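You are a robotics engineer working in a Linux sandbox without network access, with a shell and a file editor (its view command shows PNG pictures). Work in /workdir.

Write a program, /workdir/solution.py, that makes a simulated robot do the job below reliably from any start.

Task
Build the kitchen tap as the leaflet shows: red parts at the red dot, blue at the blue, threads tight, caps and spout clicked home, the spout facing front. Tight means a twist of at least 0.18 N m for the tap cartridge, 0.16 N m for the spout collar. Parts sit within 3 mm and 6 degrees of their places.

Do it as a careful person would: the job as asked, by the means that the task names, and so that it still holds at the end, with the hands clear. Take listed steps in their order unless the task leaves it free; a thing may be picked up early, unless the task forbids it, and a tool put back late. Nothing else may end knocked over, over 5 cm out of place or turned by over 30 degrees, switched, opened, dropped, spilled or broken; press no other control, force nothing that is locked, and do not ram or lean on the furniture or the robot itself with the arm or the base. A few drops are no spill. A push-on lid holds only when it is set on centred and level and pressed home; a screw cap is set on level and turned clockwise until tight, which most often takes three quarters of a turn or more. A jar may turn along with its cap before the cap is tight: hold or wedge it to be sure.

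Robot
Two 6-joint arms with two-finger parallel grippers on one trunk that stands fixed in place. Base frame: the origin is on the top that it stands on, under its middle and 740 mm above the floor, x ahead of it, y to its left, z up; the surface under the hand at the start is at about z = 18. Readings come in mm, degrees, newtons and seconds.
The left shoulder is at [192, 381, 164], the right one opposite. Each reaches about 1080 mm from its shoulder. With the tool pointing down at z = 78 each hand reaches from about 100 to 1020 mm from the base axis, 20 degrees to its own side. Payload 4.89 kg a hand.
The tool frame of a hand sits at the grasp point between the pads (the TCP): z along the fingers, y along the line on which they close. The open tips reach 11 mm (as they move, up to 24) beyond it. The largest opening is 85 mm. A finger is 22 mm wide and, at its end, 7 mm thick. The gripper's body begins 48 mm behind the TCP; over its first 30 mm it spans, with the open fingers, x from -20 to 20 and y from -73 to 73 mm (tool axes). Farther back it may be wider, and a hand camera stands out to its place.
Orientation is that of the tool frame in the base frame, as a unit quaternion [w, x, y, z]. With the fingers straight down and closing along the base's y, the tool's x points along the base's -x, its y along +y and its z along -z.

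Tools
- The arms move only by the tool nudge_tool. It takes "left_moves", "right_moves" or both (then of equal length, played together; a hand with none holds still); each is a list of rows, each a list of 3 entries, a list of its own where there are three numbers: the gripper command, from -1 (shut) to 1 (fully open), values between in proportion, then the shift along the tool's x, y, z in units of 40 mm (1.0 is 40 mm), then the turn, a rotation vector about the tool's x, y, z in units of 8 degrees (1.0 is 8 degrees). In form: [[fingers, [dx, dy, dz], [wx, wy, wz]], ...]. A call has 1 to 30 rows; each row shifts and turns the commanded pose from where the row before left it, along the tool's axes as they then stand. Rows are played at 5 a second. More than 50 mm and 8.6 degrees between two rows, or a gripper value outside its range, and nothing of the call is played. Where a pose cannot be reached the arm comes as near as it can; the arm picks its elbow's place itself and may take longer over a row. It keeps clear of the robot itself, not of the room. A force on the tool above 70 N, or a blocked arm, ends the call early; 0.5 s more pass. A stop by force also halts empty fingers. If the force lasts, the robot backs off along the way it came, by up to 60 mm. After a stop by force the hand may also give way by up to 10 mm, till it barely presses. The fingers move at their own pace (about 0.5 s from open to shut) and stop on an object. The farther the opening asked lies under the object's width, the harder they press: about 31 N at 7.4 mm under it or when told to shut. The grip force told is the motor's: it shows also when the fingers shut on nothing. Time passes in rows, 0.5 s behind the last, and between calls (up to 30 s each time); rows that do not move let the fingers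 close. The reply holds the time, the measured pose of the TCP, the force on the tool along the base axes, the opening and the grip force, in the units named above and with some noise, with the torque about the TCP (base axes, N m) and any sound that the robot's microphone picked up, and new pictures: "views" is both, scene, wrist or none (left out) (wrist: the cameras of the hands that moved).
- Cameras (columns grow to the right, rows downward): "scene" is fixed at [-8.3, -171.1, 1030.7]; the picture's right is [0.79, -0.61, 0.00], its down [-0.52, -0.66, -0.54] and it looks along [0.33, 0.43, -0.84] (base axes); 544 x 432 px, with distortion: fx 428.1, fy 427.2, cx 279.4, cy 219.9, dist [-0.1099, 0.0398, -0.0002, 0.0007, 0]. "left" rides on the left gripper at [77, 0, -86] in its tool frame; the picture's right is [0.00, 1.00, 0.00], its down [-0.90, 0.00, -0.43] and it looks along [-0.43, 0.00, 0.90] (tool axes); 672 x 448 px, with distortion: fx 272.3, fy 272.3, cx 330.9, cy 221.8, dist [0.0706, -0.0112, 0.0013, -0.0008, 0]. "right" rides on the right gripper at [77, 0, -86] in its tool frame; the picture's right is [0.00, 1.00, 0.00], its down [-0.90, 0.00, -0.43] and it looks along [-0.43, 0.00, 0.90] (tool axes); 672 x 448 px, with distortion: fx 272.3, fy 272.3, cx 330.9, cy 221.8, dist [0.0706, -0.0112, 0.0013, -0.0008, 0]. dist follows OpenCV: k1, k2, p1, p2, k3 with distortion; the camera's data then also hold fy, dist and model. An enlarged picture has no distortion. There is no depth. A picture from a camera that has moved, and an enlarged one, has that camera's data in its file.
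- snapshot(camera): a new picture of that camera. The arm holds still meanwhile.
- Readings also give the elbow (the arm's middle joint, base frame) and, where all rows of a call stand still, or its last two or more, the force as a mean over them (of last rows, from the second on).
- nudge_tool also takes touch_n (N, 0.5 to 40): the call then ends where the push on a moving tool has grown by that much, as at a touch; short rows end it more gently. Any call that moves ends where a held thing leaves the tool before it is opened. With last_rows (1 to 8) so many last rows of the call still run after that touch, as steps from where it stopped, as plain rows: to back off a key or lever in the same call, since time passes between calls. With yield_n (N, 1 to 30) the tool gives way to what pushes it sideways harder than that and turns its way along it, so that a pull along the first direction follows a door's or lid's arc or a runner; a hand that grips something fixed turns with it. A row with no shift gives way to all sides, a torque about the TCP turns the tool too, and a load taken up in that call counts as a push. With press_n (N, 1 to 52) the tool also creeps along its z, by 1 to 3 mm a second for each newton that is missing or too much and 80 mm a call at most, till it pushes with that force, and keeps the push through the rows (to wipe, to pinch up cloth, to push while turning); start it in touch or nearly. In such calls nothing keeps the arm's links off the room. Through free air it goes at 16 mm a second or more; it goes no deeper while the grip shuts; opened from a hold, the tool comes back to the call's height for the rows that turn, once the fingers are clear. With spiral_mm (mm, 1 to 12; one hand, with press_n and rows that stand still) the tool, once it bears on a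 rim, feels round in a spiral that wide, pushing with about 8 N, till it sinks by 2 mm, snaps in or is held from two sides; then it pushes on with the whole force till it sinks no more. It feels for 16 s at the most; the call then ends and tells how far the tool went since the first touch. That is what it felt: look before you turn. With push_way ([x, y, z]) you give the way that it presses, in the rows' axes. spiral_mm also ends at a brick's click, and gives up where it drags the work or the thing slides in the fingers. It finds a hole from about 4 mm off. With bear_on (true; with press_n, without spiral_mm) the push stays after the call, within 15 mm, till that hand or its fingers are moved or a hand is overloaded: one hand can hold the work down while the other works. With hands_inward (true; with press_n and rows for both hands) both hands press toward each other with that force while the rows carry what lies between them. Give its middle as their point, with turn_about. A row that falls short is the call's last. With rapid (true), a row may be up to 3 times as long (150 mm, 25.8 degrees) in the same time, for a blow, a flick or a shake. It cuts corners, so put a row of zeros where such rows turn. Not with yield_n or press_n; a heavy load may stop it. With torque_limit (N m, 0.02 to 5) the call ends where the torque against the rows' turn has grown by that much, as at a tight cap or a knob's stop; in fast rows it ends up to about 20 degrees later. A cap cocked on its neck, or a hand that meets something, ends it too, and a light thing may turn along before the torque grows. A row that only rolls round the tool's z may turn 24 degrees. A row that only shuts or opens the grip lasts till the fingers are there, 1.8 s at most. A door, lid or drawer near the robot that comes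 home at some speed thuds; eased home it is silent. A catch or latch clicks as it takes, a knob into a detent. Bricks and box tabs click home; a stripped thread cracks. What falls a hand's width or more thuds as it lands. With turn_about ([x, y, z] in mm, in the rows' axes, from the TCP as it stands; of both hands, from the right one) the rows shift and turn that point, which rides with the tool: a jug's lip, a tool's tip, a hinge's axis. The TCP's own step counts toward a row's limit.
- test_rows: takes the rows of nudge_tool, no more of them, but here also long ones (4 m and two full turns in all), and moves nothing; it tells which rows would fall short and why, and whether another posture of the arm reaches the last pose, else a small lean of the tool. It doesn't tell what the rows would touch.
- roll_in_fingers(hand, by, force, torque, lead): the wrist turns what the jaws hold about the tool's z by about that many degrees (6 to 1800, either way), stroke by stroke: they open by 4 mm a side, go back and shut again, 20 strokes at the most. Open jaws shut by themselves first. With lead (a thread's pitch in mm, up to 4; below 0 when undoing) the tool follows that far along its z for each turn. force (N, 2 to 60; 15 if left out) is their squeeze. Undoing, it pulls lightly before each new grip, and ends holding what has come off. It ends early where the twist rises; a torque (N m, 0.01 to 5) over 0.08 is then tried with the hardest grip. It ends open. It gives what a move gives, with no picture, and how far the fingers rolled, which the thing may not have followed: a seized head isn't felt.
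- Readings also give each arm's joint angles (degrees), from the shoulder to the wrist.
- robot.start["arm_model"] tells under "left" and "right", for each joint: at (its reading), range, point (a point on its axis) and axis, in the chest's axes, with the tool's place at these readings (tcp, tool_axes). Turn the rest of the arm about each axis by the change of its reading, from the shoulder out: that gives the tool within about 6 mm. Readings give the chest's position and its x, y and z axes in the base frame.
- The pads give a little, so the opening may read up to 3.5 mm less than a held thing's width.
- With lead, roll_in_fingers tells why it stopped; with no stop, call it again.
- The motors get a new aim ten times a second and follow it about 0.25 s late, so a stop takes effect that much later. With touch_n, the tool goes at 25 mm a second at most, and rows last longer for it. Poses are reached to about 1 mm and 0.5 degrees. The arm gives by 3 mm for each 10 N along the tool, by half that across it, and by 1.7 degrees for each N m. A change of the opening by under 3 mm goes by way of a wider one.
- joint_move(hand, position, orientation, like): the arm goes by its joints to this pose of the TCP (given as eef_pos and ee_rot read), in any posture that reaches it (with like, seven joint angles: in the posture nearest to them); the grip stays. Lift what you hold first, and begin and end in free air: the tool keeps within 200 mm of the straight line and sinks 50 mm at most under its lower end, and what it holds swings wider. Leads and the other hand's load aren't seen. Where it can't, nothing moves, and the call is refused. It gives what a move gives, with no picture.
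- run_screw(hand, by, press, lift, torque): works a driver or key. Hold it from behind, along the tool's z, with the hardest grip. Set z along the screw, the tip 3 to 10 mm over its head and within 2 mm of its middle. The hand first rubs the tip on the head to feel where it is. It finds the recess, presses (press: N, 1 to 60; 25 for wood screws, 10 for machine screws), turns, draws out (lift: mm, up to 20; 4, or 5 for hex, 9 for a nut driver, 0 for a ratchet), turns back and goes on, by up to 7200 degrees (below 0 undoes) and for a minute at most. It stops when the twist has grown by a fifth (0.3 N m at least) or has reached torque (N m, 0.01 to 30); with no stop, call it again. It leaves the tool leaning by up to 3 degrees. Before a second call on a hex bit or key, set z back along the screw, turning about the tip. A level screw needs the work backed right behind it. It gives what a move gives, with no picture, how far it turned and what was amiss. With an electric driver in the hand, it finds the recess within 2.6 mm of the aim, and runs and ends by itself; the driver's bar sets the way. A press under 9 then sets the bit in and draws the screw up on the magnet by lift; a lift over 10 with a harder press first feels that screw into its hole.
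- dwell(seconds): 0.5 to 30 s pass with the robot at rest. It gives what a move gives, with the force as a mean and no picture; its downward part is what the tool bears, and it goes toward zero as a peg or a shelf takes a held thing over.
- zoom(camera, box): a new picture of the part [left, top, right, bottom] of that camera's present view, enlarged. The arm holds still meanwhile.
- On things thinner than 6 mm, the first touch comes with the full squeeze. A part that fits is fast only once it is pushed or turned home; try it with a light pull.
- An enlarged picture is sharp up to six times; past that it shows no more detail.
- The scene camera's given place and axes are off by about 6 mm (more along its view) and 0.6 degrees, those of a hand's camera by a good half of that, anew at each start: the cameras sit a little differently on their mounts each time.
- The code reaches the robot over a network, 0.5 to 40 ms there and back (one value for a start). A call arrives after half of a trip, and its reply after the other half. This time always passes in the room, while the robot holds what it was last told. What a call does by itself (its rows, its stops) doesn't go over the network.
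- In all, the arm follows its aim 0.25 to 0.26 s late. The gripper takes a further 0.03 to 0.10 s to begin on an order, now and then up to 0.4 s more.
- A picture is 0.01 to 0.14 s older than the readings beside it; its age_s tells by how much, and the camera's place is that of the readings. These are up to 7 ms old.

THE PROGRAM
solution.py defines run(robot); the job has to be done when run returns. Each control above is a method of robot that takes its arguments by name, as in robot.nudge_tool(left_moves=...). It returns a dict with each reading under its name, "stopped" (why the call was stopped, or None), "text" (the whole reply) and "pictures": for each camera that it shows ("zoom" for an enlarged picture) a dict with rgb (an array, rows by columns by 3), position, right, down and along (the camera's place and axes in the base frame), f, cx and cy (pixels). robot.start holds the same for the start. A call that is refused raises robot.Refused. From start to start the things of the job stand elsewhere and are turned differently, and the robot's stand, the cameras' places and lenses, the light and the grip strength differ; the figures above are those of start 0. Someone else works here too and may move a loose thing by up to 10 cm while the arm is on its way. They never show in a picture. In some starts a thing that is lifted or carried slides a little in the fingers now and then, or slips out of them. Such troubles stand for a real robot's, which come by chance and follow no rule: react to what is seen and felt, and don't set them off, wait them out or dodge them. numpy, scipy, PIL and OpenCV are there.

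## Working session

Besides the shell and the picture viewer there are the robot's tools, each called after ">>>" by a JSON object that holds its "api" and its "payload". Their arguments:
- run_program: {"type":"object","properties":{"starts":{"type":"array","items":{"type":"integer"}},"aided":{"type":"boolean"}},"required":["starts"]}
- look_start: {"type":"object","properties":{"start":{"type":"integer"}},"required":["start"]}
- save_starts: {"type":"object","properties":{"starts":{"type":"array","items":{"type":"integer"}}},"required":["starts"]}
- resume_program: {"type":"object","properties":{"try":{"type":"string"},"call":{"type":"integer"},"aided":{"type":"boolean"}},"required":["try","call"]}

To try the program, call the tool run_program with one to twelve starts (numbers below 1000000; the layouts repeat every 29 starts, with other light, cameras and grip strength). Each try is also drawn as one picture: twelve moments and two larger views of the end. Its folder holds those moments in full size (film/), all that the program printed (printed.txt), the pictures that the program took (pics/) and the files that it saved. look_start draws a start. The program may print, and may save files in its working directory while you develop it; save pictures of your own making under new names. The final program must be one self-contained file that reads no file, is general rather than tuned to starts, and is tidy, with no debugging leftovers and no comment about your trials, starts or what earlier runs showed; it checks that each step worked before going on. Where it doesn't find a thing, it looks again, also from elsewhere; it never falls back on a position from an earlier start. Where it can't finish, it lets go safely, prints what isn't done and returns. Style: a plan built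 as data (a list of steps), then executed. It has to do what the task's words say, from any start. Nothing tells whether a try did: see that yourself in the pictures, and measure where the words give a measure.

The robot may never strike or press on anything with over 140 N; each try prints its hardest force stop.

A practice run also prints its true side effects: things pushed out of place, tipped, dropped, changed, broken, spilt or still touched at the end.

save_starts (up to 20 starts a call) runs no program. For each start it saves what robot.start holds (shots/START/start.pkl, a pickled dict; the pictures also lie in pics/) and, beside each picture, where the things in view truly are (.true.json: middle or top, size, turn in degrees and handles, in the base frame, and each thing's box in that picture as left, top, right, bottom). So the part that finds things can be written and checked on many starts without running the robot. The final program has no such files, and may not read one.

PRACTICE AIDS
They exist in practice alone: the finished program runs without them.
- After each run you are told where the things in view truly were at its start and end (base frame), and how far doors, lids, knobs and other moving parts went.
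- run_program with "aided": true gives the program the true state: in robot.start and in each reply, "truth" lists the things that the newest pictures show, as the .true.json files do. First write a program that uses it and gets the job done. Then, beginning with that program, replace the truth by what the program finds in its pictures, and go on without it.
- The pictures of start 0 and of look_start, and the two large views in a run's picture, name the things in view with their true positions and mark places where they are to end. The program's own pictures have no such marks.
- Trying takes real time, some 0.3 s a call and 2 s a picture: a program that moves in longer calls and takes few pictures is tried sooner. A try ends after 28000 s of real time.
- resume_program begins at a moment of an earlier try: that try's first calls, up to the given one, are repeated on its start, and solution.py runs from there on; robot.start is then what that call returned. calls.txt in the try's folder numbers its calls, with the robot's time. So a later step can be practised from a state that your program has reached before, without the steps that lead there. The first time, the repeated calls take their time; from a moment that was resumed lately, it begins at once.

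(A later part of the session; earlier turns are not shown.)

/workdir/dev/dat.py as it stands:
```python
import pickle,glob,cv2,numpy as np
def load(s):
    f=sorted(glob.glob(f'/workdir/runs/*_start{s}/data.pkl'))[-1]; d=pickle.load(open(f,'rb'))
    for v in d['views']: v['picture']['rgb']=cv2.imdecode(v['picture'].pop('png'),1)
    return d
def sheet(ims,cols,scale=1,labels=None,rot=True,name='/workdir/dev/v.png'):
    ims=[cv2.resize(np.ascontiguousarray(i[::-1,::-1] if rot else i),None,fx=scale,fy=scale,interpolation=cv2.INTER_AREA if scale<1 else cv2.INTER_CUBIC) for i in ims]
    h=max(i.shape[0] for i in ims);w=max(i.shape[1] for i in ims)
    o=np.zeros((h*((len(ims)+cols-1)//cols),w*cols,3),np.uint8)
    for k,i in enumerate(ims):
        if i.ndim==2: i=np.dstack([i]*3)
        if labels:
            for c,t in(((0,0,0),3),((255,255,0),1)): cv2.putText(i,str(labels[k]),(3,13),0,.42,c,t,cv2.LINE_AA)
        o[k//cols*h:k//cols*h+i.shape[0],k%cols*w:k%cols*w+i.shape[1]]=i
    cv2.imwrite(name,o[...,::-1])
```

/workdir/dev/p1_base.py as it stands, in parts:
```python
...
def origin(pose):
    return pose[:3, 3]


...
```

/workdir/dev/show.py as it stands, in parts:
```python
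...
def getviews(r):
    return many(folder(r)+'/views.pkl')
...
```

```bash
cd /workdir; cat runs/016_start0/log.txt | cut -c1-170 | head -150; echo; cat runs/016_start10/log.txt | cut -c1-170 | tail -30
```

```text
0 0 p-1 == park idle hand
2 7 p-1 == find tap
8 16 p1 spout 0.70 -39.70
8 16 p1 == calibrate
26 38 p7 calibrated 18 0.14 0.56 [348.04,239.98,0.05] -0.03
26 38 p7 == place: washer (red port)
34 47 p11   seen red cartridge 0.69 [137.97,274.69,38.0] 0.00
34 47 p11   seen blue cartridge 0.71 [221.9,-15.1,38.0] 0.00
34 47 p11   seen collar 0.59 [244.68,267.53,35.0] 0.00
34 47 p11   seen handle 0.52 [426.42,418.33,34.0] 0.00
34 47 p11   seen handle 0.51 [250.66,168.36,34.0] 0.00
34 47 p11   seen washer 0.79 [232.41,435.11,36.5] 0.00
34 47 p11   seen washer 0.77 [232.93,45.64,36.5] 0.00
34 47 p11   seen shroud 0.65 [451.57,287.81,39.2] 0.00
34 47 p11   seen shroud 0.65 [426.24,182.33,39.2] 0.00
34 47 p11   seen red cap 0.77 [248.35,316.65,34.5] 0.00
34 47 p11   seen blue cap 0.80 [218.43,70.84,34.5] 0.00
37 79 p12 measure washer 0.94 [233.17,434.97,37.35] 2.85 35.00
37 79 p12 grasp 32.86 31.60 44.60 20.00 20.00 True
40 82 p13 measure washer 0.91 [233.13,434.92,36.76] 2.37 35.00
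40 82 p13 grasp 33.00 31.60 44.60 20.00 20.00 True
46 90 p13 closed 32.00 31.60 [0.37,0.02,-0.02] [-0.1,-0.8,0.3] 18.0
50 95 p14 in hand washer 0.95 [0.18,-0.32,-0.32] [0.34,-0.69,-0.16]
50 95 p14 in hand washer 0.95 [0.09,-0.31,-0.18] [0.1,-1.6,-0.19]
52 97 p14 over [0.06,0.32,2.92] 20.85
54 101 p14 pressed 0.22 False [0.4,0.1,3.5]
58 105 p15 inspect washer 0.94 [-0.01,0.86,0.38] [-0.69,-1.45,-1.16]
58 105 p15 == place: washer (blue port)
61 108 p16 measure washer 0.97 [232.88,44.74,37.12] 2.41 35.00
61 108 p16 grasp 20.19 31.60 44.60 0.00 0.00 True
64 114 p17 measure washer 0.96 [232.87,44.79,36.36] 0.45 35.00
64 114 p17 grasp 17.23 31.60 44.60 0.00 0.00 True
70 124 p17 closed 30.40 31.60 [-0.21,0.17,0.19] [0.0,-0.2,-0.2] 12.1
74 128 p18 in hand washer 0.93 [0.35,-0.35,-0.21] [-0.0,0.02,0.42]
74 128 p18 in hand washer 0.92 [0.04,-0.3,0.23] [-0.05,-0.34,0.26]
76 130 p18 over [-0.21,0.27,3.06] 0.26
78 134 p18 pressed -0.34 False [-1.1,0.4,3.0]
82 138 p19 inspect washer 0.92 [-0.65,0.44,0.6] [0.05,-0.54,-0.97]
82 138 p19 == start thread: red cartridge (red port)
85 142 p20 measure red cartridge 0.85 [138.55,273.66,38.04] 0.39 0.00
85 142 p20 grasp 21.92 8 21 10.00 10.00 True
88 148 p21 measure red cartridge 0.83 [138.65,273.62,37.99] 0.89 0.00
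88 148 p21 grasp 19.92 8 21 10.00 10.00 True
94 157 p21 closed 7.90 8 [-0.65,-0.27,0.21] [0.2,0.3,0.4] 30.8
98 163 p22 in hand red cartridge 0.77 [0.14,-0.32,0.96] [-0.12,-0.17,-0.03]
98 163 p22 in hand red cartridge 0.80 [-1.15,-0.25,2.71] [0.01,1.58,-0.09]
100 165 p22 over [-0.29,0.33,15.26] 9.83
103 170 p22 pressed -1.13 False [-1.8,-0.5,5.7]
104 172 p22 == tighten: red cartridge (red port)
113 183 p22 regrip 22.60 [0.2,-0.2,-0.5]
114 184 p22 before roll 90.39
115 243 p22 rolled False 85.84 ['chest position: [-0.0, 0.0, 164.2]', 'chest axes: [[1.0, 0.0, 0.0], [0.0, 1.0, 0.0], [0.0, 0.0, 1.0]]', 'fingers rolled: 1060.0', 'stroke
115 243 p22 before roll 85.79
116 285 p22 rolled True 84.65 ['chest axes: [[1.0, 0.0, 0.0], [0.0, 1.0, 0.0], [0.0, 0.0, 1.0]]', 'fingers rolled: 388.0', 'strokes: 5', 'stopped: the twist at the wrist 
119 288 p23 inspect red cartridge 0.88 [0.75,0.72,-0.66] [1.0,-0.53,-2.42]
119 288 p23 == start thread: blue cartridge (blue port)
122 293 p24 measure blue cartridge 0.82 [222.0,-15.86,37.85] 0.57 0.00
122 293 p24 grasp 13.50 23 36 0.00 0.00 True
125 296 p25 measure blue cartridge 0.81 [221.99,-16.03,37.98] 0.19 0.00
125 296 p25 grasp 11.50 23 36 0.00 0.00 True
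131 305 p25 closed 22.70 23 [0.49,0.08,0.09] [0.3,-0.5,-0.5] 30.7
135 310 p26 in hand blue cartridge 0.78 [-0.64,-0.31,0.64] [0.08,-0.09,0.21]
135 310 p26 in hand blue cartridge 0.82 [-2.27,-0.19,2.66] [-0.07,1.31,0.0]
137 312 p26 over [0.21,-0.3,15.31] 0.00
140 317 p26 pressed -0.99 False [-0.9,0.5,5.7]
141 318 p26 == tighten: blue cartridge (blue port)
144 321 p26 regrip 22.60 [0.3,-0.6,0.5]
145 322 p26 before roll 90.29
146 381 p26 rolled False 84.94 ['chest position: [-0.0, 0.0, 164.2]', 'chest axes: [[1.0, 0.0, 0.0], [0.0, 1.0, 0.0], [0.0, 0.0, 1.0]]', 'fingers rolled: 1040.0', 'stroke
146 381 p26 before roll 84.89
147 423 p26 rolled True 83.25 ['chest axes: [[1.0, 0.0, 0.0], [0.0, 1.0, 0.0], [0.0, 0.0, 1.0]]', 'fingers rolled: 388.0', 'strokes: 5', 'stopped: the twist at the wrist 
150 426 p27 inspect blue cartridge 0.87 [0.4,-0.3,0.37] [0.08,-0.63,-0.77]
150 426 p27 == place: shroud (red port)
153 430 p28 measure shroud 0.97 [452.39,287.81,39.28] 0.23 26.00
153 430 p28 grasp 9.81 39 52 0.00 0.00 True
156 432 p29 measure shroud 0.90 [452.58,287.68,39.43] 1.42 26.00
156 432 p29 grasp 5.83 39 52 0.00 0.00 True
162 441 p29 closed 38.70 39 [-0.08,-0.52,0.28] [-0.5,0.3,-0.1] 30.5
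166 445 p30 in hand shroud 0.90 [0.28,-0.32,-0.26] [-0.4,-0.91,-0.51]
166 445 p30 in hand shroud 0.89 [0.49,-0.33,-0.59] [0.05,-0.77,-0.04]
168 447 p30 over [0.35,0.32,58.72] 0.98
172 454 p30 pressed 14.02 False [-0.4,-0.7,0.0]
174 461 p30 spiral -0.08 False [-1.0,0.0,5.9]
178 466 p31 inspect shroud 0.90 [-0.21,-0.9,0.51] [0.18,-0.6,3.11]
178 466 p31 == place: shroud (blue port)
181 469 p32 measure shroud 0.98 [426.5,181.02,39.38] 0.47 26.00
181 469 p32 grasp 12.56 39 52 0.00 0.00 True
184 476 p33 measure shroud 0.93 [426.34,181.11,39.86] 1.79 26.00
184 476 p33 grasp 10.56 39 52 0.00 0.00 True
190 484 p33 closed 38.70 39 [-0.36,0.09,0.48] [-0.4,0.5,0.3] 30.2
194 492 p34 in hand shroud 0.90 [-0.06,-0.38,-1.0] [-0.23,-0.89,-0.04]
194 492 p34 in hand shroud 0.90 [-0.01,-0.33,-1.19] [0.01,-0.83,0.05]
196 494 p34 over [0.11,0.08,58.64] 0.81
200 501 p34 pressed 8.74 False [0.2,0.3,-0.6]
202 508 p34 spiral -0.16 False [-1.5,0.5,6.3]
206 512 p35 inspect shroud 0.90 [-0.0,-0.63,0.87] [-0.44,-0.83,0.52]
206 512 p35 == place: handle (red port)
209 515 p36 measure handle 0.91 [426.86,418.45,34.25] 1.27 26.00
209 515 p36 grasp 13.97 58 71 0.00 0.00 True
212 518 p37 measure handle 0.85 [426.98,418.34,33.66] 0.09 26.00
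212 518 p37 grasp 11.97 58 71 0.00 0.00 True
218 528 p37 closed 57.80 58 [0.42,-0.23,0.73] [0.8,-0.3,-0.1] 30.8
222 532 p38 in hand handle 0.87 [-0.31,-0.32,-0.55] [-0.11,-0.12,-0.14]
222 532 p38 in hand handle 0.85 [0.55,-0.24,-1.47] [-0.02,0.53,-0.33]
224 534 p38 over [0.1,-0.25,32.2] 0.23
228 541 p38 pressed -0.70 False [-1.6,0.1,4.3]
232 545 p39 inspect handle 0.93 [0.37,-0.29,-0.58] [0.22,-0.23,-0.06]
232 545 p39 == place: handle (blue port)
235 549 p40 measure handle 0.90 [250.92,167.41,34.01] 0.10 26.00
235 549 p40 grasp 14.12 58 71 0.00 0.00 True
238 552 p41 measure handle 0.86 [250.99,167.39,34.31] 0.70 26.00
238 552 p41 grasp 12.12 58 71 0.00 0.00 True
244 560 p41 closed 58.10 58 [0.21,-0.02,-0.27] [-0.5,1.5,-0.4] 30.6
248 565 p42 in hand handle 0.92 [-0.25,-0.28,0.56] [0.09,0.02,-0.15]
248 565 p42 in hand handle 0.92 [-0.34,-0.31,0.66] [0.07,-0.2,-0.16]
250 567 p42 over [0.02,-0.05,31.99] 0.26
254 574 p42 pressed -0.71 False [-1.7,1.5,5.6]
258 578 p43 inspect handle 0.94 [-0.13,0.1,-0.28] [-0.32,-0.44,0.19]
258 578 p43 == click in: red cap (red port)
261 582 p44 measure red cap 0.97 [248.81,316.11,35.04] 3.12 26.00
261 582 p44 grasp 26.75 20.50 33.50 8.10 10.00 True
264 587 p45 measure red cap 0.95 [248.87,316.57,34.96] 2.52 26.00
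264 587 p45 grasp 24.16 20.50 33.50 10.00 10.00 True
270 596 p45 closed 20.40 20.50 [0.07,0.14,0.26] [0.1,0.5,0.1] 31.4
274 601 p46 in hand red cap 0.93 [0.0,-0.25,-0.08] [-0.29,0.88,0.07]
274 601 p46 in hand red cap 0.93 [-0.14,-0.2,0.12] [-0.07,0.98,0.1]
276 603 p46 over [0.08,0.52,16.45] 9.19
277 604 p46 ['heard: snap']
278 606 p46 pressed 1.05 True [-4.3,0.1,15.5]
282 610 p47 inspect red cap 0.95 [-0.1,0.39,1.12] [1.76,-0.71,-1.13]
282 610 p47 == click in: blue cap (blue port)
285 615 p48 measure blue cap 0.97 [219.49,69.95,35.16] 4.04 26.00
285 615 p48 grasp 20.99 20.50 33.50 4.04 0.00 True
288 621 p49 measure blue cap 0.94 [219.1,69.95,34.42] 2.38 26.00
288 621 p49 grasp 15.13 20.50 33.50 0.00 0.00 True
294 630 p49 closed 20.70 20.50 [0.14,-0.15,0.08] [0.0,0.1,-0.5] 30.5
298 634 p50 in hand blue cap 0.95 [-0.17,-0.35,0.23] [-0.12,0.28,-0.09]
298 634 p50 in hand blue cap 0.95 [-0.15,-0.28,0.24] [-0.16,0.29,-0.06]
300 636 p50 over [0.16,0.08,16.31] 0.34
301 638 p50 ['heard: snap']
302 640 p50 pressed 0.71 True [-4.2,1.0,14.1]
306 644 p51 inspect blue cap 0.96 [-0.63,0.09,1.4] [0.6,1.2,-1.56]
306 644 p51 == start thread: collar (middle port)
309 648 p52 measure collar 0.97 [245.55,267.0,36.1] 2.86 26.00
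309 648 p52 grasp 9.88 41.50 54.50 0.00 0.00 True
312 651 p53 measure collar 0.95 [245.5,266.68,35.37] 0.80 26.00
312 651 p53 grasp 5.93 41.50 54.50 0.00 0.00 True
318 659 p53 closed 42.40 41.50 [0.4,-0.02,0.01] [-0.1,-0.9,0.2] 30.9
322 664 p54 in hand collar 0.93 [-0.2,-0.33,-0.26] [0.02,-0.48,-0.21]
322 664 p54 in hand collar 0.92 [-0.51,-0.3,0.06] [0.12,-0.92,0.1]

9 18 p1 == calibrate
27 40 p7 calibrated 16 0.22 0.46 [347.78,439.91,-0.11] 0.07
27 40 p7 == place: washer (red port)
35 49 p11   seen red cartridge 0.59 [241.11,762.61,12.28] 99.84
35 49 p11   seen blue cartridge 0.69 [155.3,210.11,38.0] 0.00
35 49 p11   seen collar 0.56 [245.54,485.96,35.0] 0.00
35 49 p11   seen handle 0.46 [445.8,642.86,34.0] 0.00
35 49 p11   seen handle 0.43 [232.97,394.93,34.0] 0.00
35 49 p11   seen washer 0.76 [233.09,245.32,36.5] 0.00
35 49 p11   seen washer 0.75 [233.66,635.73,36.5] 0.00
35 49 p11   seen shroud 0.54 [454.14,328.76,39.2] 0.00
35 49 p11   seen shroud 0.49 [460.7,395.86,39.2] 0.00
35 49 p11   seen red cap 0.77 [250.38,545.04,34.5] 0.00
35 49 p11   seen blue cap 0.79 [325.64,247.88,34.5] 0.00
38 78 p12 measure washer 0.95 [232.69,634.65,36.9] 2.40 35.00
38 78 p12 grasp 19.86 31.60 44.60 0.00 0.00 True
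41 85 p13 measure washer 0.89 [232.88,634.66,36.64] 0.68 35.00
41 85 p13 grasp 17.33 31.60 44.60 0.00 0.00 True
47 95 p13 closed 30.40 31.60 [-0.16,-0.58,-0.11] [-0.8,0.7,0.3] 21.4
51 100 p14 in hand washer 0.85 [-1.95,-0.25,-3.41] [-1.09,-1.41,-0.56]
51 100 p14 in hand washer 0.85 [-1.27,-0.14,-4.33] [-0.73,-0.62,-0.09]
51 100 p14 TROUBLE the washer cannot be brought to its place
51 100 p14 == place: washer (red port)
53 104 p14 TROUBLE the washer cannot be brought to its place
53 104 p14 == place: washer (red port)
55 107 p14 TROUBLE the washer cannot be brought to its place
55 107 p14 == place: washer (red port)
57 111 p14 TROUBLE the washer cannot be brought to its place
57 111 p14 == place: washer (red port)
58 112 p14 TROUBLE the washer cannot be brought to its place
```

```bash
cd /workdir; sed -n 38,60p runs/016_start10/trace.txt | cut -c1-260; cd dev; OMP_NUM_THREADS=1 python3 - raw 016s10:13,14 016s0:17,18 < show.py
```

```text
38 78.4 zoom {}       
39 78.4 test_rows {'left_moves': 19}       ['every row is in reach']
40 84.9 nudge_tool {'left_moves': 18} [232.1,635.0,136.5] [0.3,-0.7,-0.2] [0.0,-0.01,0.0] 45.1 0.1 [-80.2,-31.4,0.0,143.6,112.0,90.2,9.7] []
41 84.9 zoom {}       
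42 87.8 joint_move {} [233.1,634.9,126.1] [0.2,0.8,-0.3] [-0.03,0.0,-0.01] 45.1 0.1 [-80.0,-30.3,0.0,144.8,114.3,90.2,9.9] []
43 88.8 dwell {'seconds': 0.5} [233.1,634.8,126.1] [-0.4,0.1,-0.3] [0.02,-0.03,0.01] 45.1 0.1 [-80.0,-30.3,0.0,144.8,114.3,90.2,9.9] []
44 92.2 nudge_tool {'left_moves': 12, 'touch_n': 8} [233.4,634.0,60.3] [-0.9,1.0,1.5] [-0.01,0.01,-0.03] 45.1 0.0 [-79.9,-21.3,0.0,152.3,130.8,90.2,10.0] []
45 93.0 joint_move {} [232.3,634.5,56.0] [-0.1,0.8,-0.7] [-0.01,0.0,-0.02] 45.1 0.1 [-80.1,-20.4,0.0,152.7,132.2,90.2,9.8] []
46 94.0 dwell {'seconds': 0.5} [232.3,634.5,56.0] [-0.8,-0.4,-0.2] [0.01,-0.02,0.01] 45.1 0.1 [-80.1,-20.4,0.0,152.7,132.2,90.2,9.8] []
47 94.9 nudge_tool {'left_moves': 1} [232.3,634.4,56.0] [-0.8,0.7,0.3] [0.0,-0.01,0.0] 30.4 21.4 [-80.1,-20.4,0.0,152.7,132.2,90.2,9.8] []
48 96.3 nudge_tool {'left_moves': 4, 'touch_n': 20} [232.6,634.3,74.6] [-0.6,-0.5,1.2] [-0.02,-0.04,0.0] 30.4 21.4 [-80.1,-23.8,0.0,150.8,126.8,90.2,9.8] []
49 96.3 test_rows {'left_moves': 14}       ['every row is in reach']
50 99.6 nudge_tool {'left_moves': 13} [347.4,523.9,145.3] [-0.1,-0.3,0.3] [0.04,0.04,-0.01] 30.4 20.9 [-45.9,-25.6,0.0,139.8,114.3,90.0,44.1] []
51 99.6 zoom {}       
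52 101.5 dwell {'seconds': 1} [347.4,523.9,145.3] [0.2,-0.2,0.1] [0.01,0.0,0.02] 30.4 21.4 [-45.9,-25.6,0.0,139.8,114.3,90.0,44.1] []
53 103.6 nudge_tool {'left_moves': 8} [346.6,524.5,223.9] [0.6,-0.5,0.0] [0.05,-0.01,0.0] 30.4 20.9 [-46.1,-30.1,0.0,129.8,99.9,90.0,43.9] []
54 105.2 dwell {'seconds': 1} [346.6,524.6,224.2] [0.1,0.3,0.2] [0.0,-0.01,-0.01] 30.4 21.3 [-46.1,-30.1,0.0,129.8,99.8,90.0,43.9] []
55 107.3 nudge_tool {'left_moves': 8} [347.2,523.9,304.2] [0.7,0.3,0.8] [-0.02,0.05,0.01] 30.4 20.8 [-45.9,-30.8,0.0,118.3,87.6,90.0,44.0] []
56 108.8 dwell {'seconds': 1} [347.2,523.9,304.2] [-0.7,-0.6,-0.6] [-0.04,0.01,-0.04] 30.4 20.9 [-45.9,-30.8,0.0,118.3,87.7,90.0,44.0] []
57 110.9 nudge_tool {'left_moves': 8} [346.7,523.6,383.6] [0.3,0.2,-0.6] [-0.02,0.04,-0.01] 30.4 21.4 [-45.9,-29.3,0.0,105.9,76.8,90.0,44.0] []
58 112.5 dwell {'seconds': 1} [346.6,523.7,383.5] [0.0,-0.2,0.3] [-0.04,0.0,0.0] 30.4 20.7 [-45.9,-29.3,0.0,105.9,76.8,90.0,44.0] []
```

View /workdir/dev/v.png

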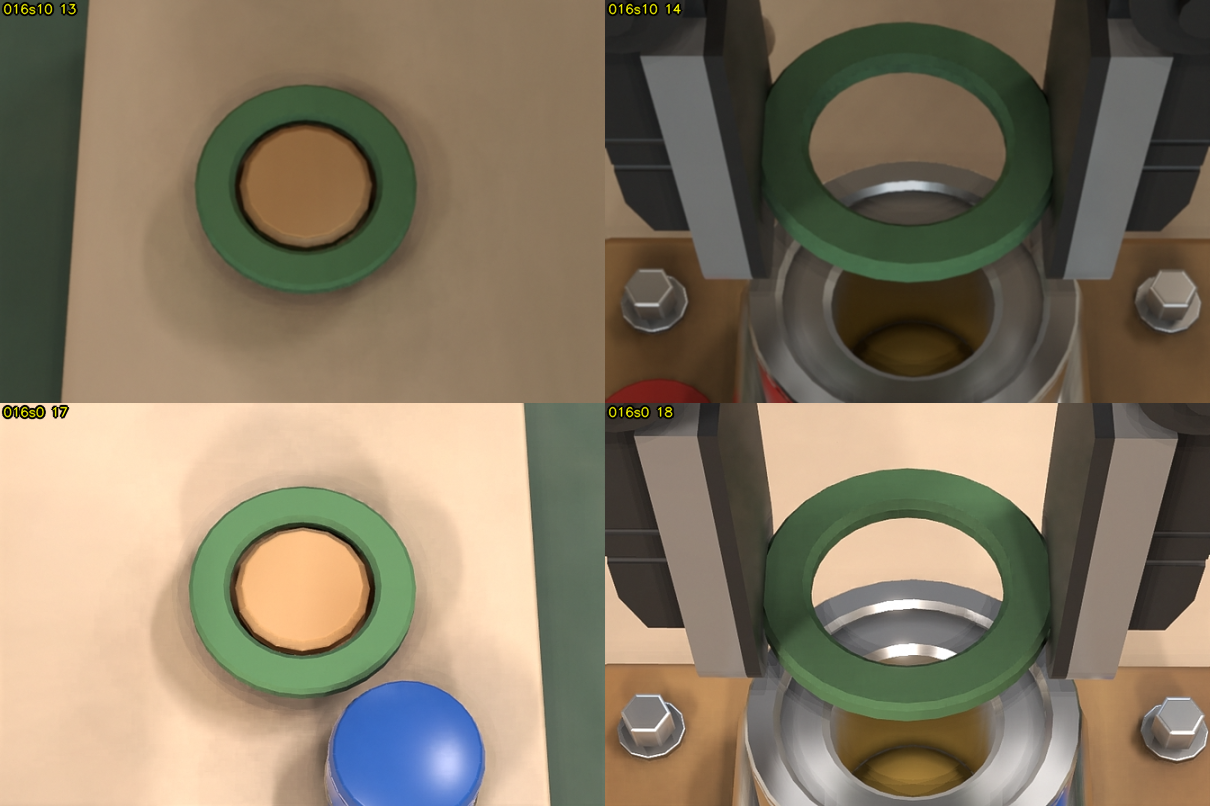

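```bash
cd /workdir/dev; cat > /tmp/a.py <<'E'
from show import *
for r,k in (('016s10',13),('016s10',14),('016s0',18),('016s0',26)):
    v=getviews(r)[k]
    print(r,k,np.round(origin(v['tool']),1), np.round(v['tool'][:3,:3],2).tolist())
    for t in v['truth'] if isinstance(v['truth'],list) else v['truth'].items():
        print('   ',str(t)[:300])
E
OMP_NUM_THREADS=1 python3 - < /tmp/a.py | cut -c1-330 | head -50; cat ev.py | head -60
```

```text
016s10 13 [232.1 635.  136.5] [[-0.0, -1.0, -0.0], [-1.0, 0.0, -0.0], [0.0, 0.0, -1.0]]
    {'name': 'fibre washer', 'centre': [233.0, 635.0, 37.0], 'size': [32.0, 30.0, 3.0], 'yaw': -90.0, 'tilt': 0, 'foot_top_z': [35.0, 38.0]}
    {'name': 'valve shroud', 'centre': [461.0, 395.0, 39.0], 'size': [39.0, 37.0, 26.0], 'yaw': 158.0, 'tilt': 0, 'foot_top_z': [26.0, 53.0]}
    {'name': 'cross handle', 'centre': [446.0, 641.0, 37.0], 'size': [58.0, 58.0, 16.0], 'yaw': -83.0, 'tilt': 18, 'foot_top_z': [17.0, 57.0]}
    {'name': 'fibre washer', 'centre': [233.0, 245.0, 37.0], 'size': [32.0, 30.0, 3.0], 'yaw': -90.0, 'tilt': 0, 'foot_top_z': [35.0, 38.0]}
    {'name': 'valve shroud', 'centre': [454.0, 329.0, 39.0], 'size': [39.0, 37.0, 26.0], 'yaw': 21.0, 'tilt': 0, 'foot_top_z': [26.0, 53.0]}
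    {'name': 'cross handle', 'centre': [233.0, 395.0, 34.0], 'size': [58.0, 58.0, 16.0], 'yaw': -45.0, 'tilt': 0, 'foot_top_z': [26.0, 42.0]}
    {'name': 'tap cartridge', 'centre': [241.0, 762.0, 12.0], 'size': [30.0, 30.0, 76.0], 'yaw': 170.0, 'tilt': 100, 'foot_top_z': [-15.0, 39.0]}
    {'name': 'index cap', 'centre': [250.0, 545.0, 34.0], 'size': [21.0, 21.0, 17.0], 'yaw': 25.0, 'tilt': 0, 'foot_top_z': [26.0, 43.0]}
    {'name': 'tap cartridge', 'centre': [155.0, 210.0, 38.0], 'size': [30.0, 30.0, 76.0], 'yaw': -26.0, 'tilt': 0, 'foot_top_z': [0.0, 76.0]}
    {'name': 'index cap', 'centre': [326.0, 248.0, 34.0], 'size': [21.0, 21.0, 17.0], 'yaw': -169.0, 'tilt': 0, 'foot_top_z': [26.0, 43.0]}
    {'name': 'spout collar', 'centre': [246.0, 485.0, 35.0], 'size': [43.0, 41.0, 18.0], 'yaw': -87.0, 'tilt': 0, 'foot_top_z': [26.0, 44.0]}
    {'name': 'tap spout', 'centre': [506.0, 189.0, 119.0], 'size': [28.0, 147.0, 230.0], 'yaw': 50.0, 'tilt': 2, 'foot_top_z': [2.0, 237.0]}
    {'name': 'orange t-shirt', 'centre': [171.0, 955.0, 19.0], 'corners': [[355.0, 901.0, 4.0], [314.0, 1059.0, 7.0], [27.0, 1049.0, 2.0], [29.0, 829.0, 1.0]], 'top_z': 69.0, 'own_corners': [[242.0, 1001.0, 2.0], [261.0, 990.0, 2.0], [208.0, 905.0, 1.0], [234.0, 907.0, 2.0]], 'lies_open': 0.23, 'neck': 
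    {'name': 'tap leaflet', 'centre': [610.0, 473.0, 133.0], 'size': [420.0, 193.0, 265.0], 'yaw': -88.0, 'tilt': 0, 'foot_top_z': [0.0, 265.0]}
016s10 14 [347.4 523.9 145.3] [[0.0, -1.0, 0.0], [-1.0, 0.0, 0.0], [-0.0, -0.0, -1.0]]
    {'name': 'fibre washer', 'centre': [347.0, 525.0, 132.0], 'size': [32.0, 30.0, 3.0], 'yaw': -90.0, 'tilt': 2, 'foot_top_z': [130.0, 134.0]}
    {'name': 'valve shroud', 'centre': [461.0, 395.0, 39.0], 'size': [39.0, 37.0, 26.0], 'yaw': 158.0, 'tilt': 0, 'foot_top_z': [26.0, 53.0]}
    {'name': 'cross handle', 'centre': [446.0, 641.0, 37.0], 'size': [58.0, 58.0, 16.0], 'yaw': -83.0, 'tilt': 18, 'foot_top_z': [17.0, 57.0]}
    {'name': 'fibre washer', 'centre': [233.0, 245.0, 37.0], 'size': [32.0, 30.0, 3.0], 'yaw': -90.0, 'tilt': 0, 'foot_top_z': [35.0, 38.0]}
    {'name': 'valve shroud', 'centre': [454.0, 329.0, 39.0], 'size': [39.0, 37.0, 26.0], 'yaw': 21.0, 'tilt': 0, 'foot_top_z': [26.0, 53.0]}
    {'name': 'cross handle', 'centre': [233.0, 395.0, 34.0], 'size': [58.0, 58.0, 16.0], 'yaw': -45.0, 'tilt': 0, 'foot_top_z': [26.0, 42.0]}
    {'name': 'tap cartridge', 'centre': [241.0, 762.0, 12.0], 'size': [30.0, 30.0, 76.0], 'yaw': 170.0, 'tilt': 100, 'foot_top_z': [-15.0, 39.0]}
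    {'name': 'index cap', 'centre': [250.0, 545.0, 34.0], 'size': [21.0, 21.0, 17.0], 'yaw': 25.0, 'tilt': 0, 'foot_top_z': [26.0, 43.0]}
    {'name': 'tap cartridge', 'centre': [155.0, 210.0, 38.0], 'size': [30.0, 30.0, 76.0], 'yaw': -26.0, 'tilt': 0, 'foot_top_z': [0.0, 76.0]}
    {'name': 'index cap', 'centre': [326.0, 248.0, 34.0], 'size': [21.0, 21.0, 17.0], 'yaw': -169.0, 'tilt': 0, 'foot_top_z': [26.0, 43.0]}
    {'name': 'spout collar', 'centre': [246.0, 485.0, 35.0], 'size': [43.0, 41.0, 18.0], 'yaw': -87.0, 'tilt': 0, 'foot_top_z': [26.0, 44.0]}
    {'name': 'tap spout', 'centre': [506.0, 189.0, 119.0], 'size': [28.0, 147.0, 230.0], 'yaw': 50.0, 'tilt': 2, 'foot_top_z': [2.0, 237.0]}
    {'name': 'tap leaflet', 'centre': [610.0, 473.0, 133.0], 'size': [420.0, 193.0, 265.0], 'yaw': -88.0, 'tilt': 0, 'foot_top_z': [0.0, 265.0]}
    {'name': 'leg tube', 'centre': [383.0, 105.0, 58.0], 'size': [32.0, 32.0, 80.0], 'yaw': -90.0, 'tilt': 0, 'foot_top_z': [18.0, 98.0]}
    {'name': 'leg tube', 'centre': [308.0, 105.0, 58.0], 'size': [32.0, 32.0, 80.0], 'yaw': -90.0, 'tilt': 0, 'foot_top_z': [18.0, 98.0]}
    {'name': 'leg tube', 'centre': [458.0, 105.0, 58.0], 'size': [32.0, 32.0, 80.0], 'yaw': -90.0, 'tilt': 0, 'foot_top_z': [18.0, 98.0]}
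016s0 18 [348.8 154.5 145.3] [[-0.0, 1.0, 0.0], [1.0, 0.0, -0.0], [-0.0, 0.0, -1.0]]
    {'name': 'fibre washer', 'centre': [348.0, 326.0, 102.0], 'size': [32.0, 30.0, 3.0], 'yaw': -90.0, 'tilt': 0, 'foot_top_z': [100.0, 103.0]}
    {'name': 'valve shroud', 'centre': [452.0, 288.0, 39.0], 'size': [39.0, 37.0, 26.0], 'yaw': 159.0, 'tilt': 0, 'foot_top_z': [26.0, 53.0]}
    {'name': 'cross handle', 'centre': [427.0, 418.0, 34.0], 'size': [58.0, 58.0, 16.0], 'yaw': 19.0, 'tilt': 0, 'foot_top_z': [26.0, 42.0]}
    {'name': 'fibre washer', 'centre': [349.0, 155.0, 126.0], 'size': [32.0, 30.0, 3.0], 'yaw': -90.0, 'tilt': 1, 'foot_top_z': [124.0, 127.0]}
    {'name': 'valve shroud', 'centre': [426.0, 181.0, 39.0], 'size': [39.0, 37.0, 26.0], 'yaw': -15.0, 'tilt': 0, 'foot_top_z': [26.0, 53.0]}
    {'name': 'cross handle', 'centre': [251.0, 167.0, 34.0], 'size': [58.0, 58.0, 16.0], 'yaw': 88.0, 'tilt': 0, 'foot_top_z': [26.0, 42.0]}
    {'name': 'tap cartridge', 'centre': [138.0, 273.0, 38.0], 'size': [30.0, 30.0, 76.0], 'yaw': 28.0, 'tilt': 0, 'foot_top_z': [0.0, 76.0]}
    {'name': 'index cap', 'centre': [249.0, 317.0, 34.0], 'size': [21.0, 21.0, 17.0], 'yaw': 86.0, 'tilt': 0, 'foot_top_z': [26.0, 43.0]}
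    {'name': 'tap cartridge', 'centre': [222.0, -16.0, 38.0], 'size': [30.0, 30.0, 76.0], 'yaw': 97.0, 'tilt': 0, 'foot_top_z': [0.0, 76.0]}
    {'name': 'index cap', 'centre': [219.0, 70.0, 34.0], 'size': [21.0, 21.0, 17.0], 'yaw': -177.0, 'tilt': 0, 'foot_top_z': [26.0, 43.0]}
    {'name': 'spout collar', 'centre': [246.0, 267.0, 35.0], 'size': [43.0, 41.0, 18.0], 'yaw': 8.0, 'tilt': 0, 'foot_top_z': [26.0, 44.0]}
    {'name': 'tap spout', 'centre': [506.0, -11.0, 119.0], 'size': [28.0, 147.0, 230.0], 'yaw': 50.0, 'tilt': 2, 'foot_top_z': [2.0, 237.0]}
    {'name': 'leg tube', 'centre': [383.0, -95.0, 58.0], 'size': [32.0, 32.0, 80.0], 'yaw': -90.0, 'tilt': 0, 'foot_top_z': [18.0, 98.0]}
    {'name': 'leg tube', 'centre': [308.0, -95.0, 58.0], 'size': [32.0, 32.0, 80.0], 'yaw': -90.0, 'tilt': 0, 'foot_top_z': [18.0, 98.0]}
    {'name': 'tap leaflet', 'centre': [612.0, 265.0, 133.0], 'size': [420.0, 193.0, 265.0], 'yaw': -90.0, 'tilt': 0, 'foot_top_z': [0.0, 265.0]}
    {'name': 'leg tube', 'centre': [458.0, -95.0, 58.0], 'size': [32.0, 32.0, 80.0], 'yaw': -90.0, 'tilt': 0, 'foot_top_z': [18.0, 98.0]}
016s0 26 [346.2 155.9 180.4] [[-0.87, 0.5, 0.0], [0.5, 0.87, 0.0], [0.0, 0.0, -1.0]]
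import sys; sys.path.insert(0,'/workdir/dev')
from t import *
from dat import *
import time,pickle
np.set_printoptions(precision=2,suppress=True,linewidth=200)
def fingers(w):
    h,tip=w/2,tip_reach(w)
    return [b for s in(-1,1) for b in(box((-11,11),(s*h,s*(h+7)),(tip-10,tip)),box((-11,11),(s*h,s*(h+14)),(tip-38,tip-7)),box((-20,20),(s*(h-2),s*(h+36)),(-70,tip-36)))]
ARM=Arm('left',pickle.load(open('/workdir/shots/0/start.pkl','rb')))
def mkview(v,mount=None): return View(v['picture'],v['tool'],v['mount'] if mount is None else mount,placed(v['tool'],finger_solids(min(85,v['w'])))+ARM.trunk(v['joints']))
def calibrate(d):
    V=[v for v in d['views'] if v['tag'] in('find','cal')]
    m0=V[0]['mount']; tap0=spot_tap(mkview(V[0])); mount,tap=m0,tap0; S=[]; sc=[]
    for v in V:
        view=mkview(v,mount)
        for shape,place in LANDMARKS:
            m=fit([view],shape,tap@shift(*place),(3,3,5,0,0,0),placed(tap,DECK+SIDE_PORTS+MIDDLE_PORT[:1]),axes=along(view.eye,carry(tap,place))[:3,:3]); sc.append(m.score)
            if m.score>.7: S.append((view,place,view.project(origin(m.pose))))
        mount,tap,miss=solve_mount(S,m0,tap0)
    return mount,tap,miss,np.array(sc),m0
def draw(view,rgb,shape,pose,bl=None,crop=True,size=300):
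    sk=view.sketch(shape,pose,bl,detail=20); px=view.project(carry(pose,sk.edges)); c=view.project(carry(pose,shape.middle)); r=1.25*shape.radius*view.focal/((carry(pose,shape.middle)-view.eye)@view.camera[:3,2])
    k=size/(2*r); M=np.array([[k,0,size/2-k*c[0]],[0,k,size/2-k*c[1]]]); im=cv2.warpAffine(rgb,M,(size,size),flags=cv2.INTER_CUBIC)
    for p in px*k+M[:,2]: cv2.circle(im,tuple((p*16).astype(int)),12,(0,255,255),-1,cv2.LINE_AA,4)
    return im
if __name__=='__main__':
    C={}
    for s in [1,2,3,5,6,7,8,10,11,13,20,23,26,28]:
        d=load(s); t0=time.time(); mount,tap,miss,sc,m0=calibrate(d); e=inverse(m0)@mount; C[s]=mount,tap
        print(s,origin(tap),round(heading(tap[:3,0]),2),origin(e),turn_vector(e),miss.max().round(2),len(miss),sc[2::3],round(time.time()-t0,1))
    pickle.dump(C,open('/workdir/dev/calib.pkl','wb'))
```

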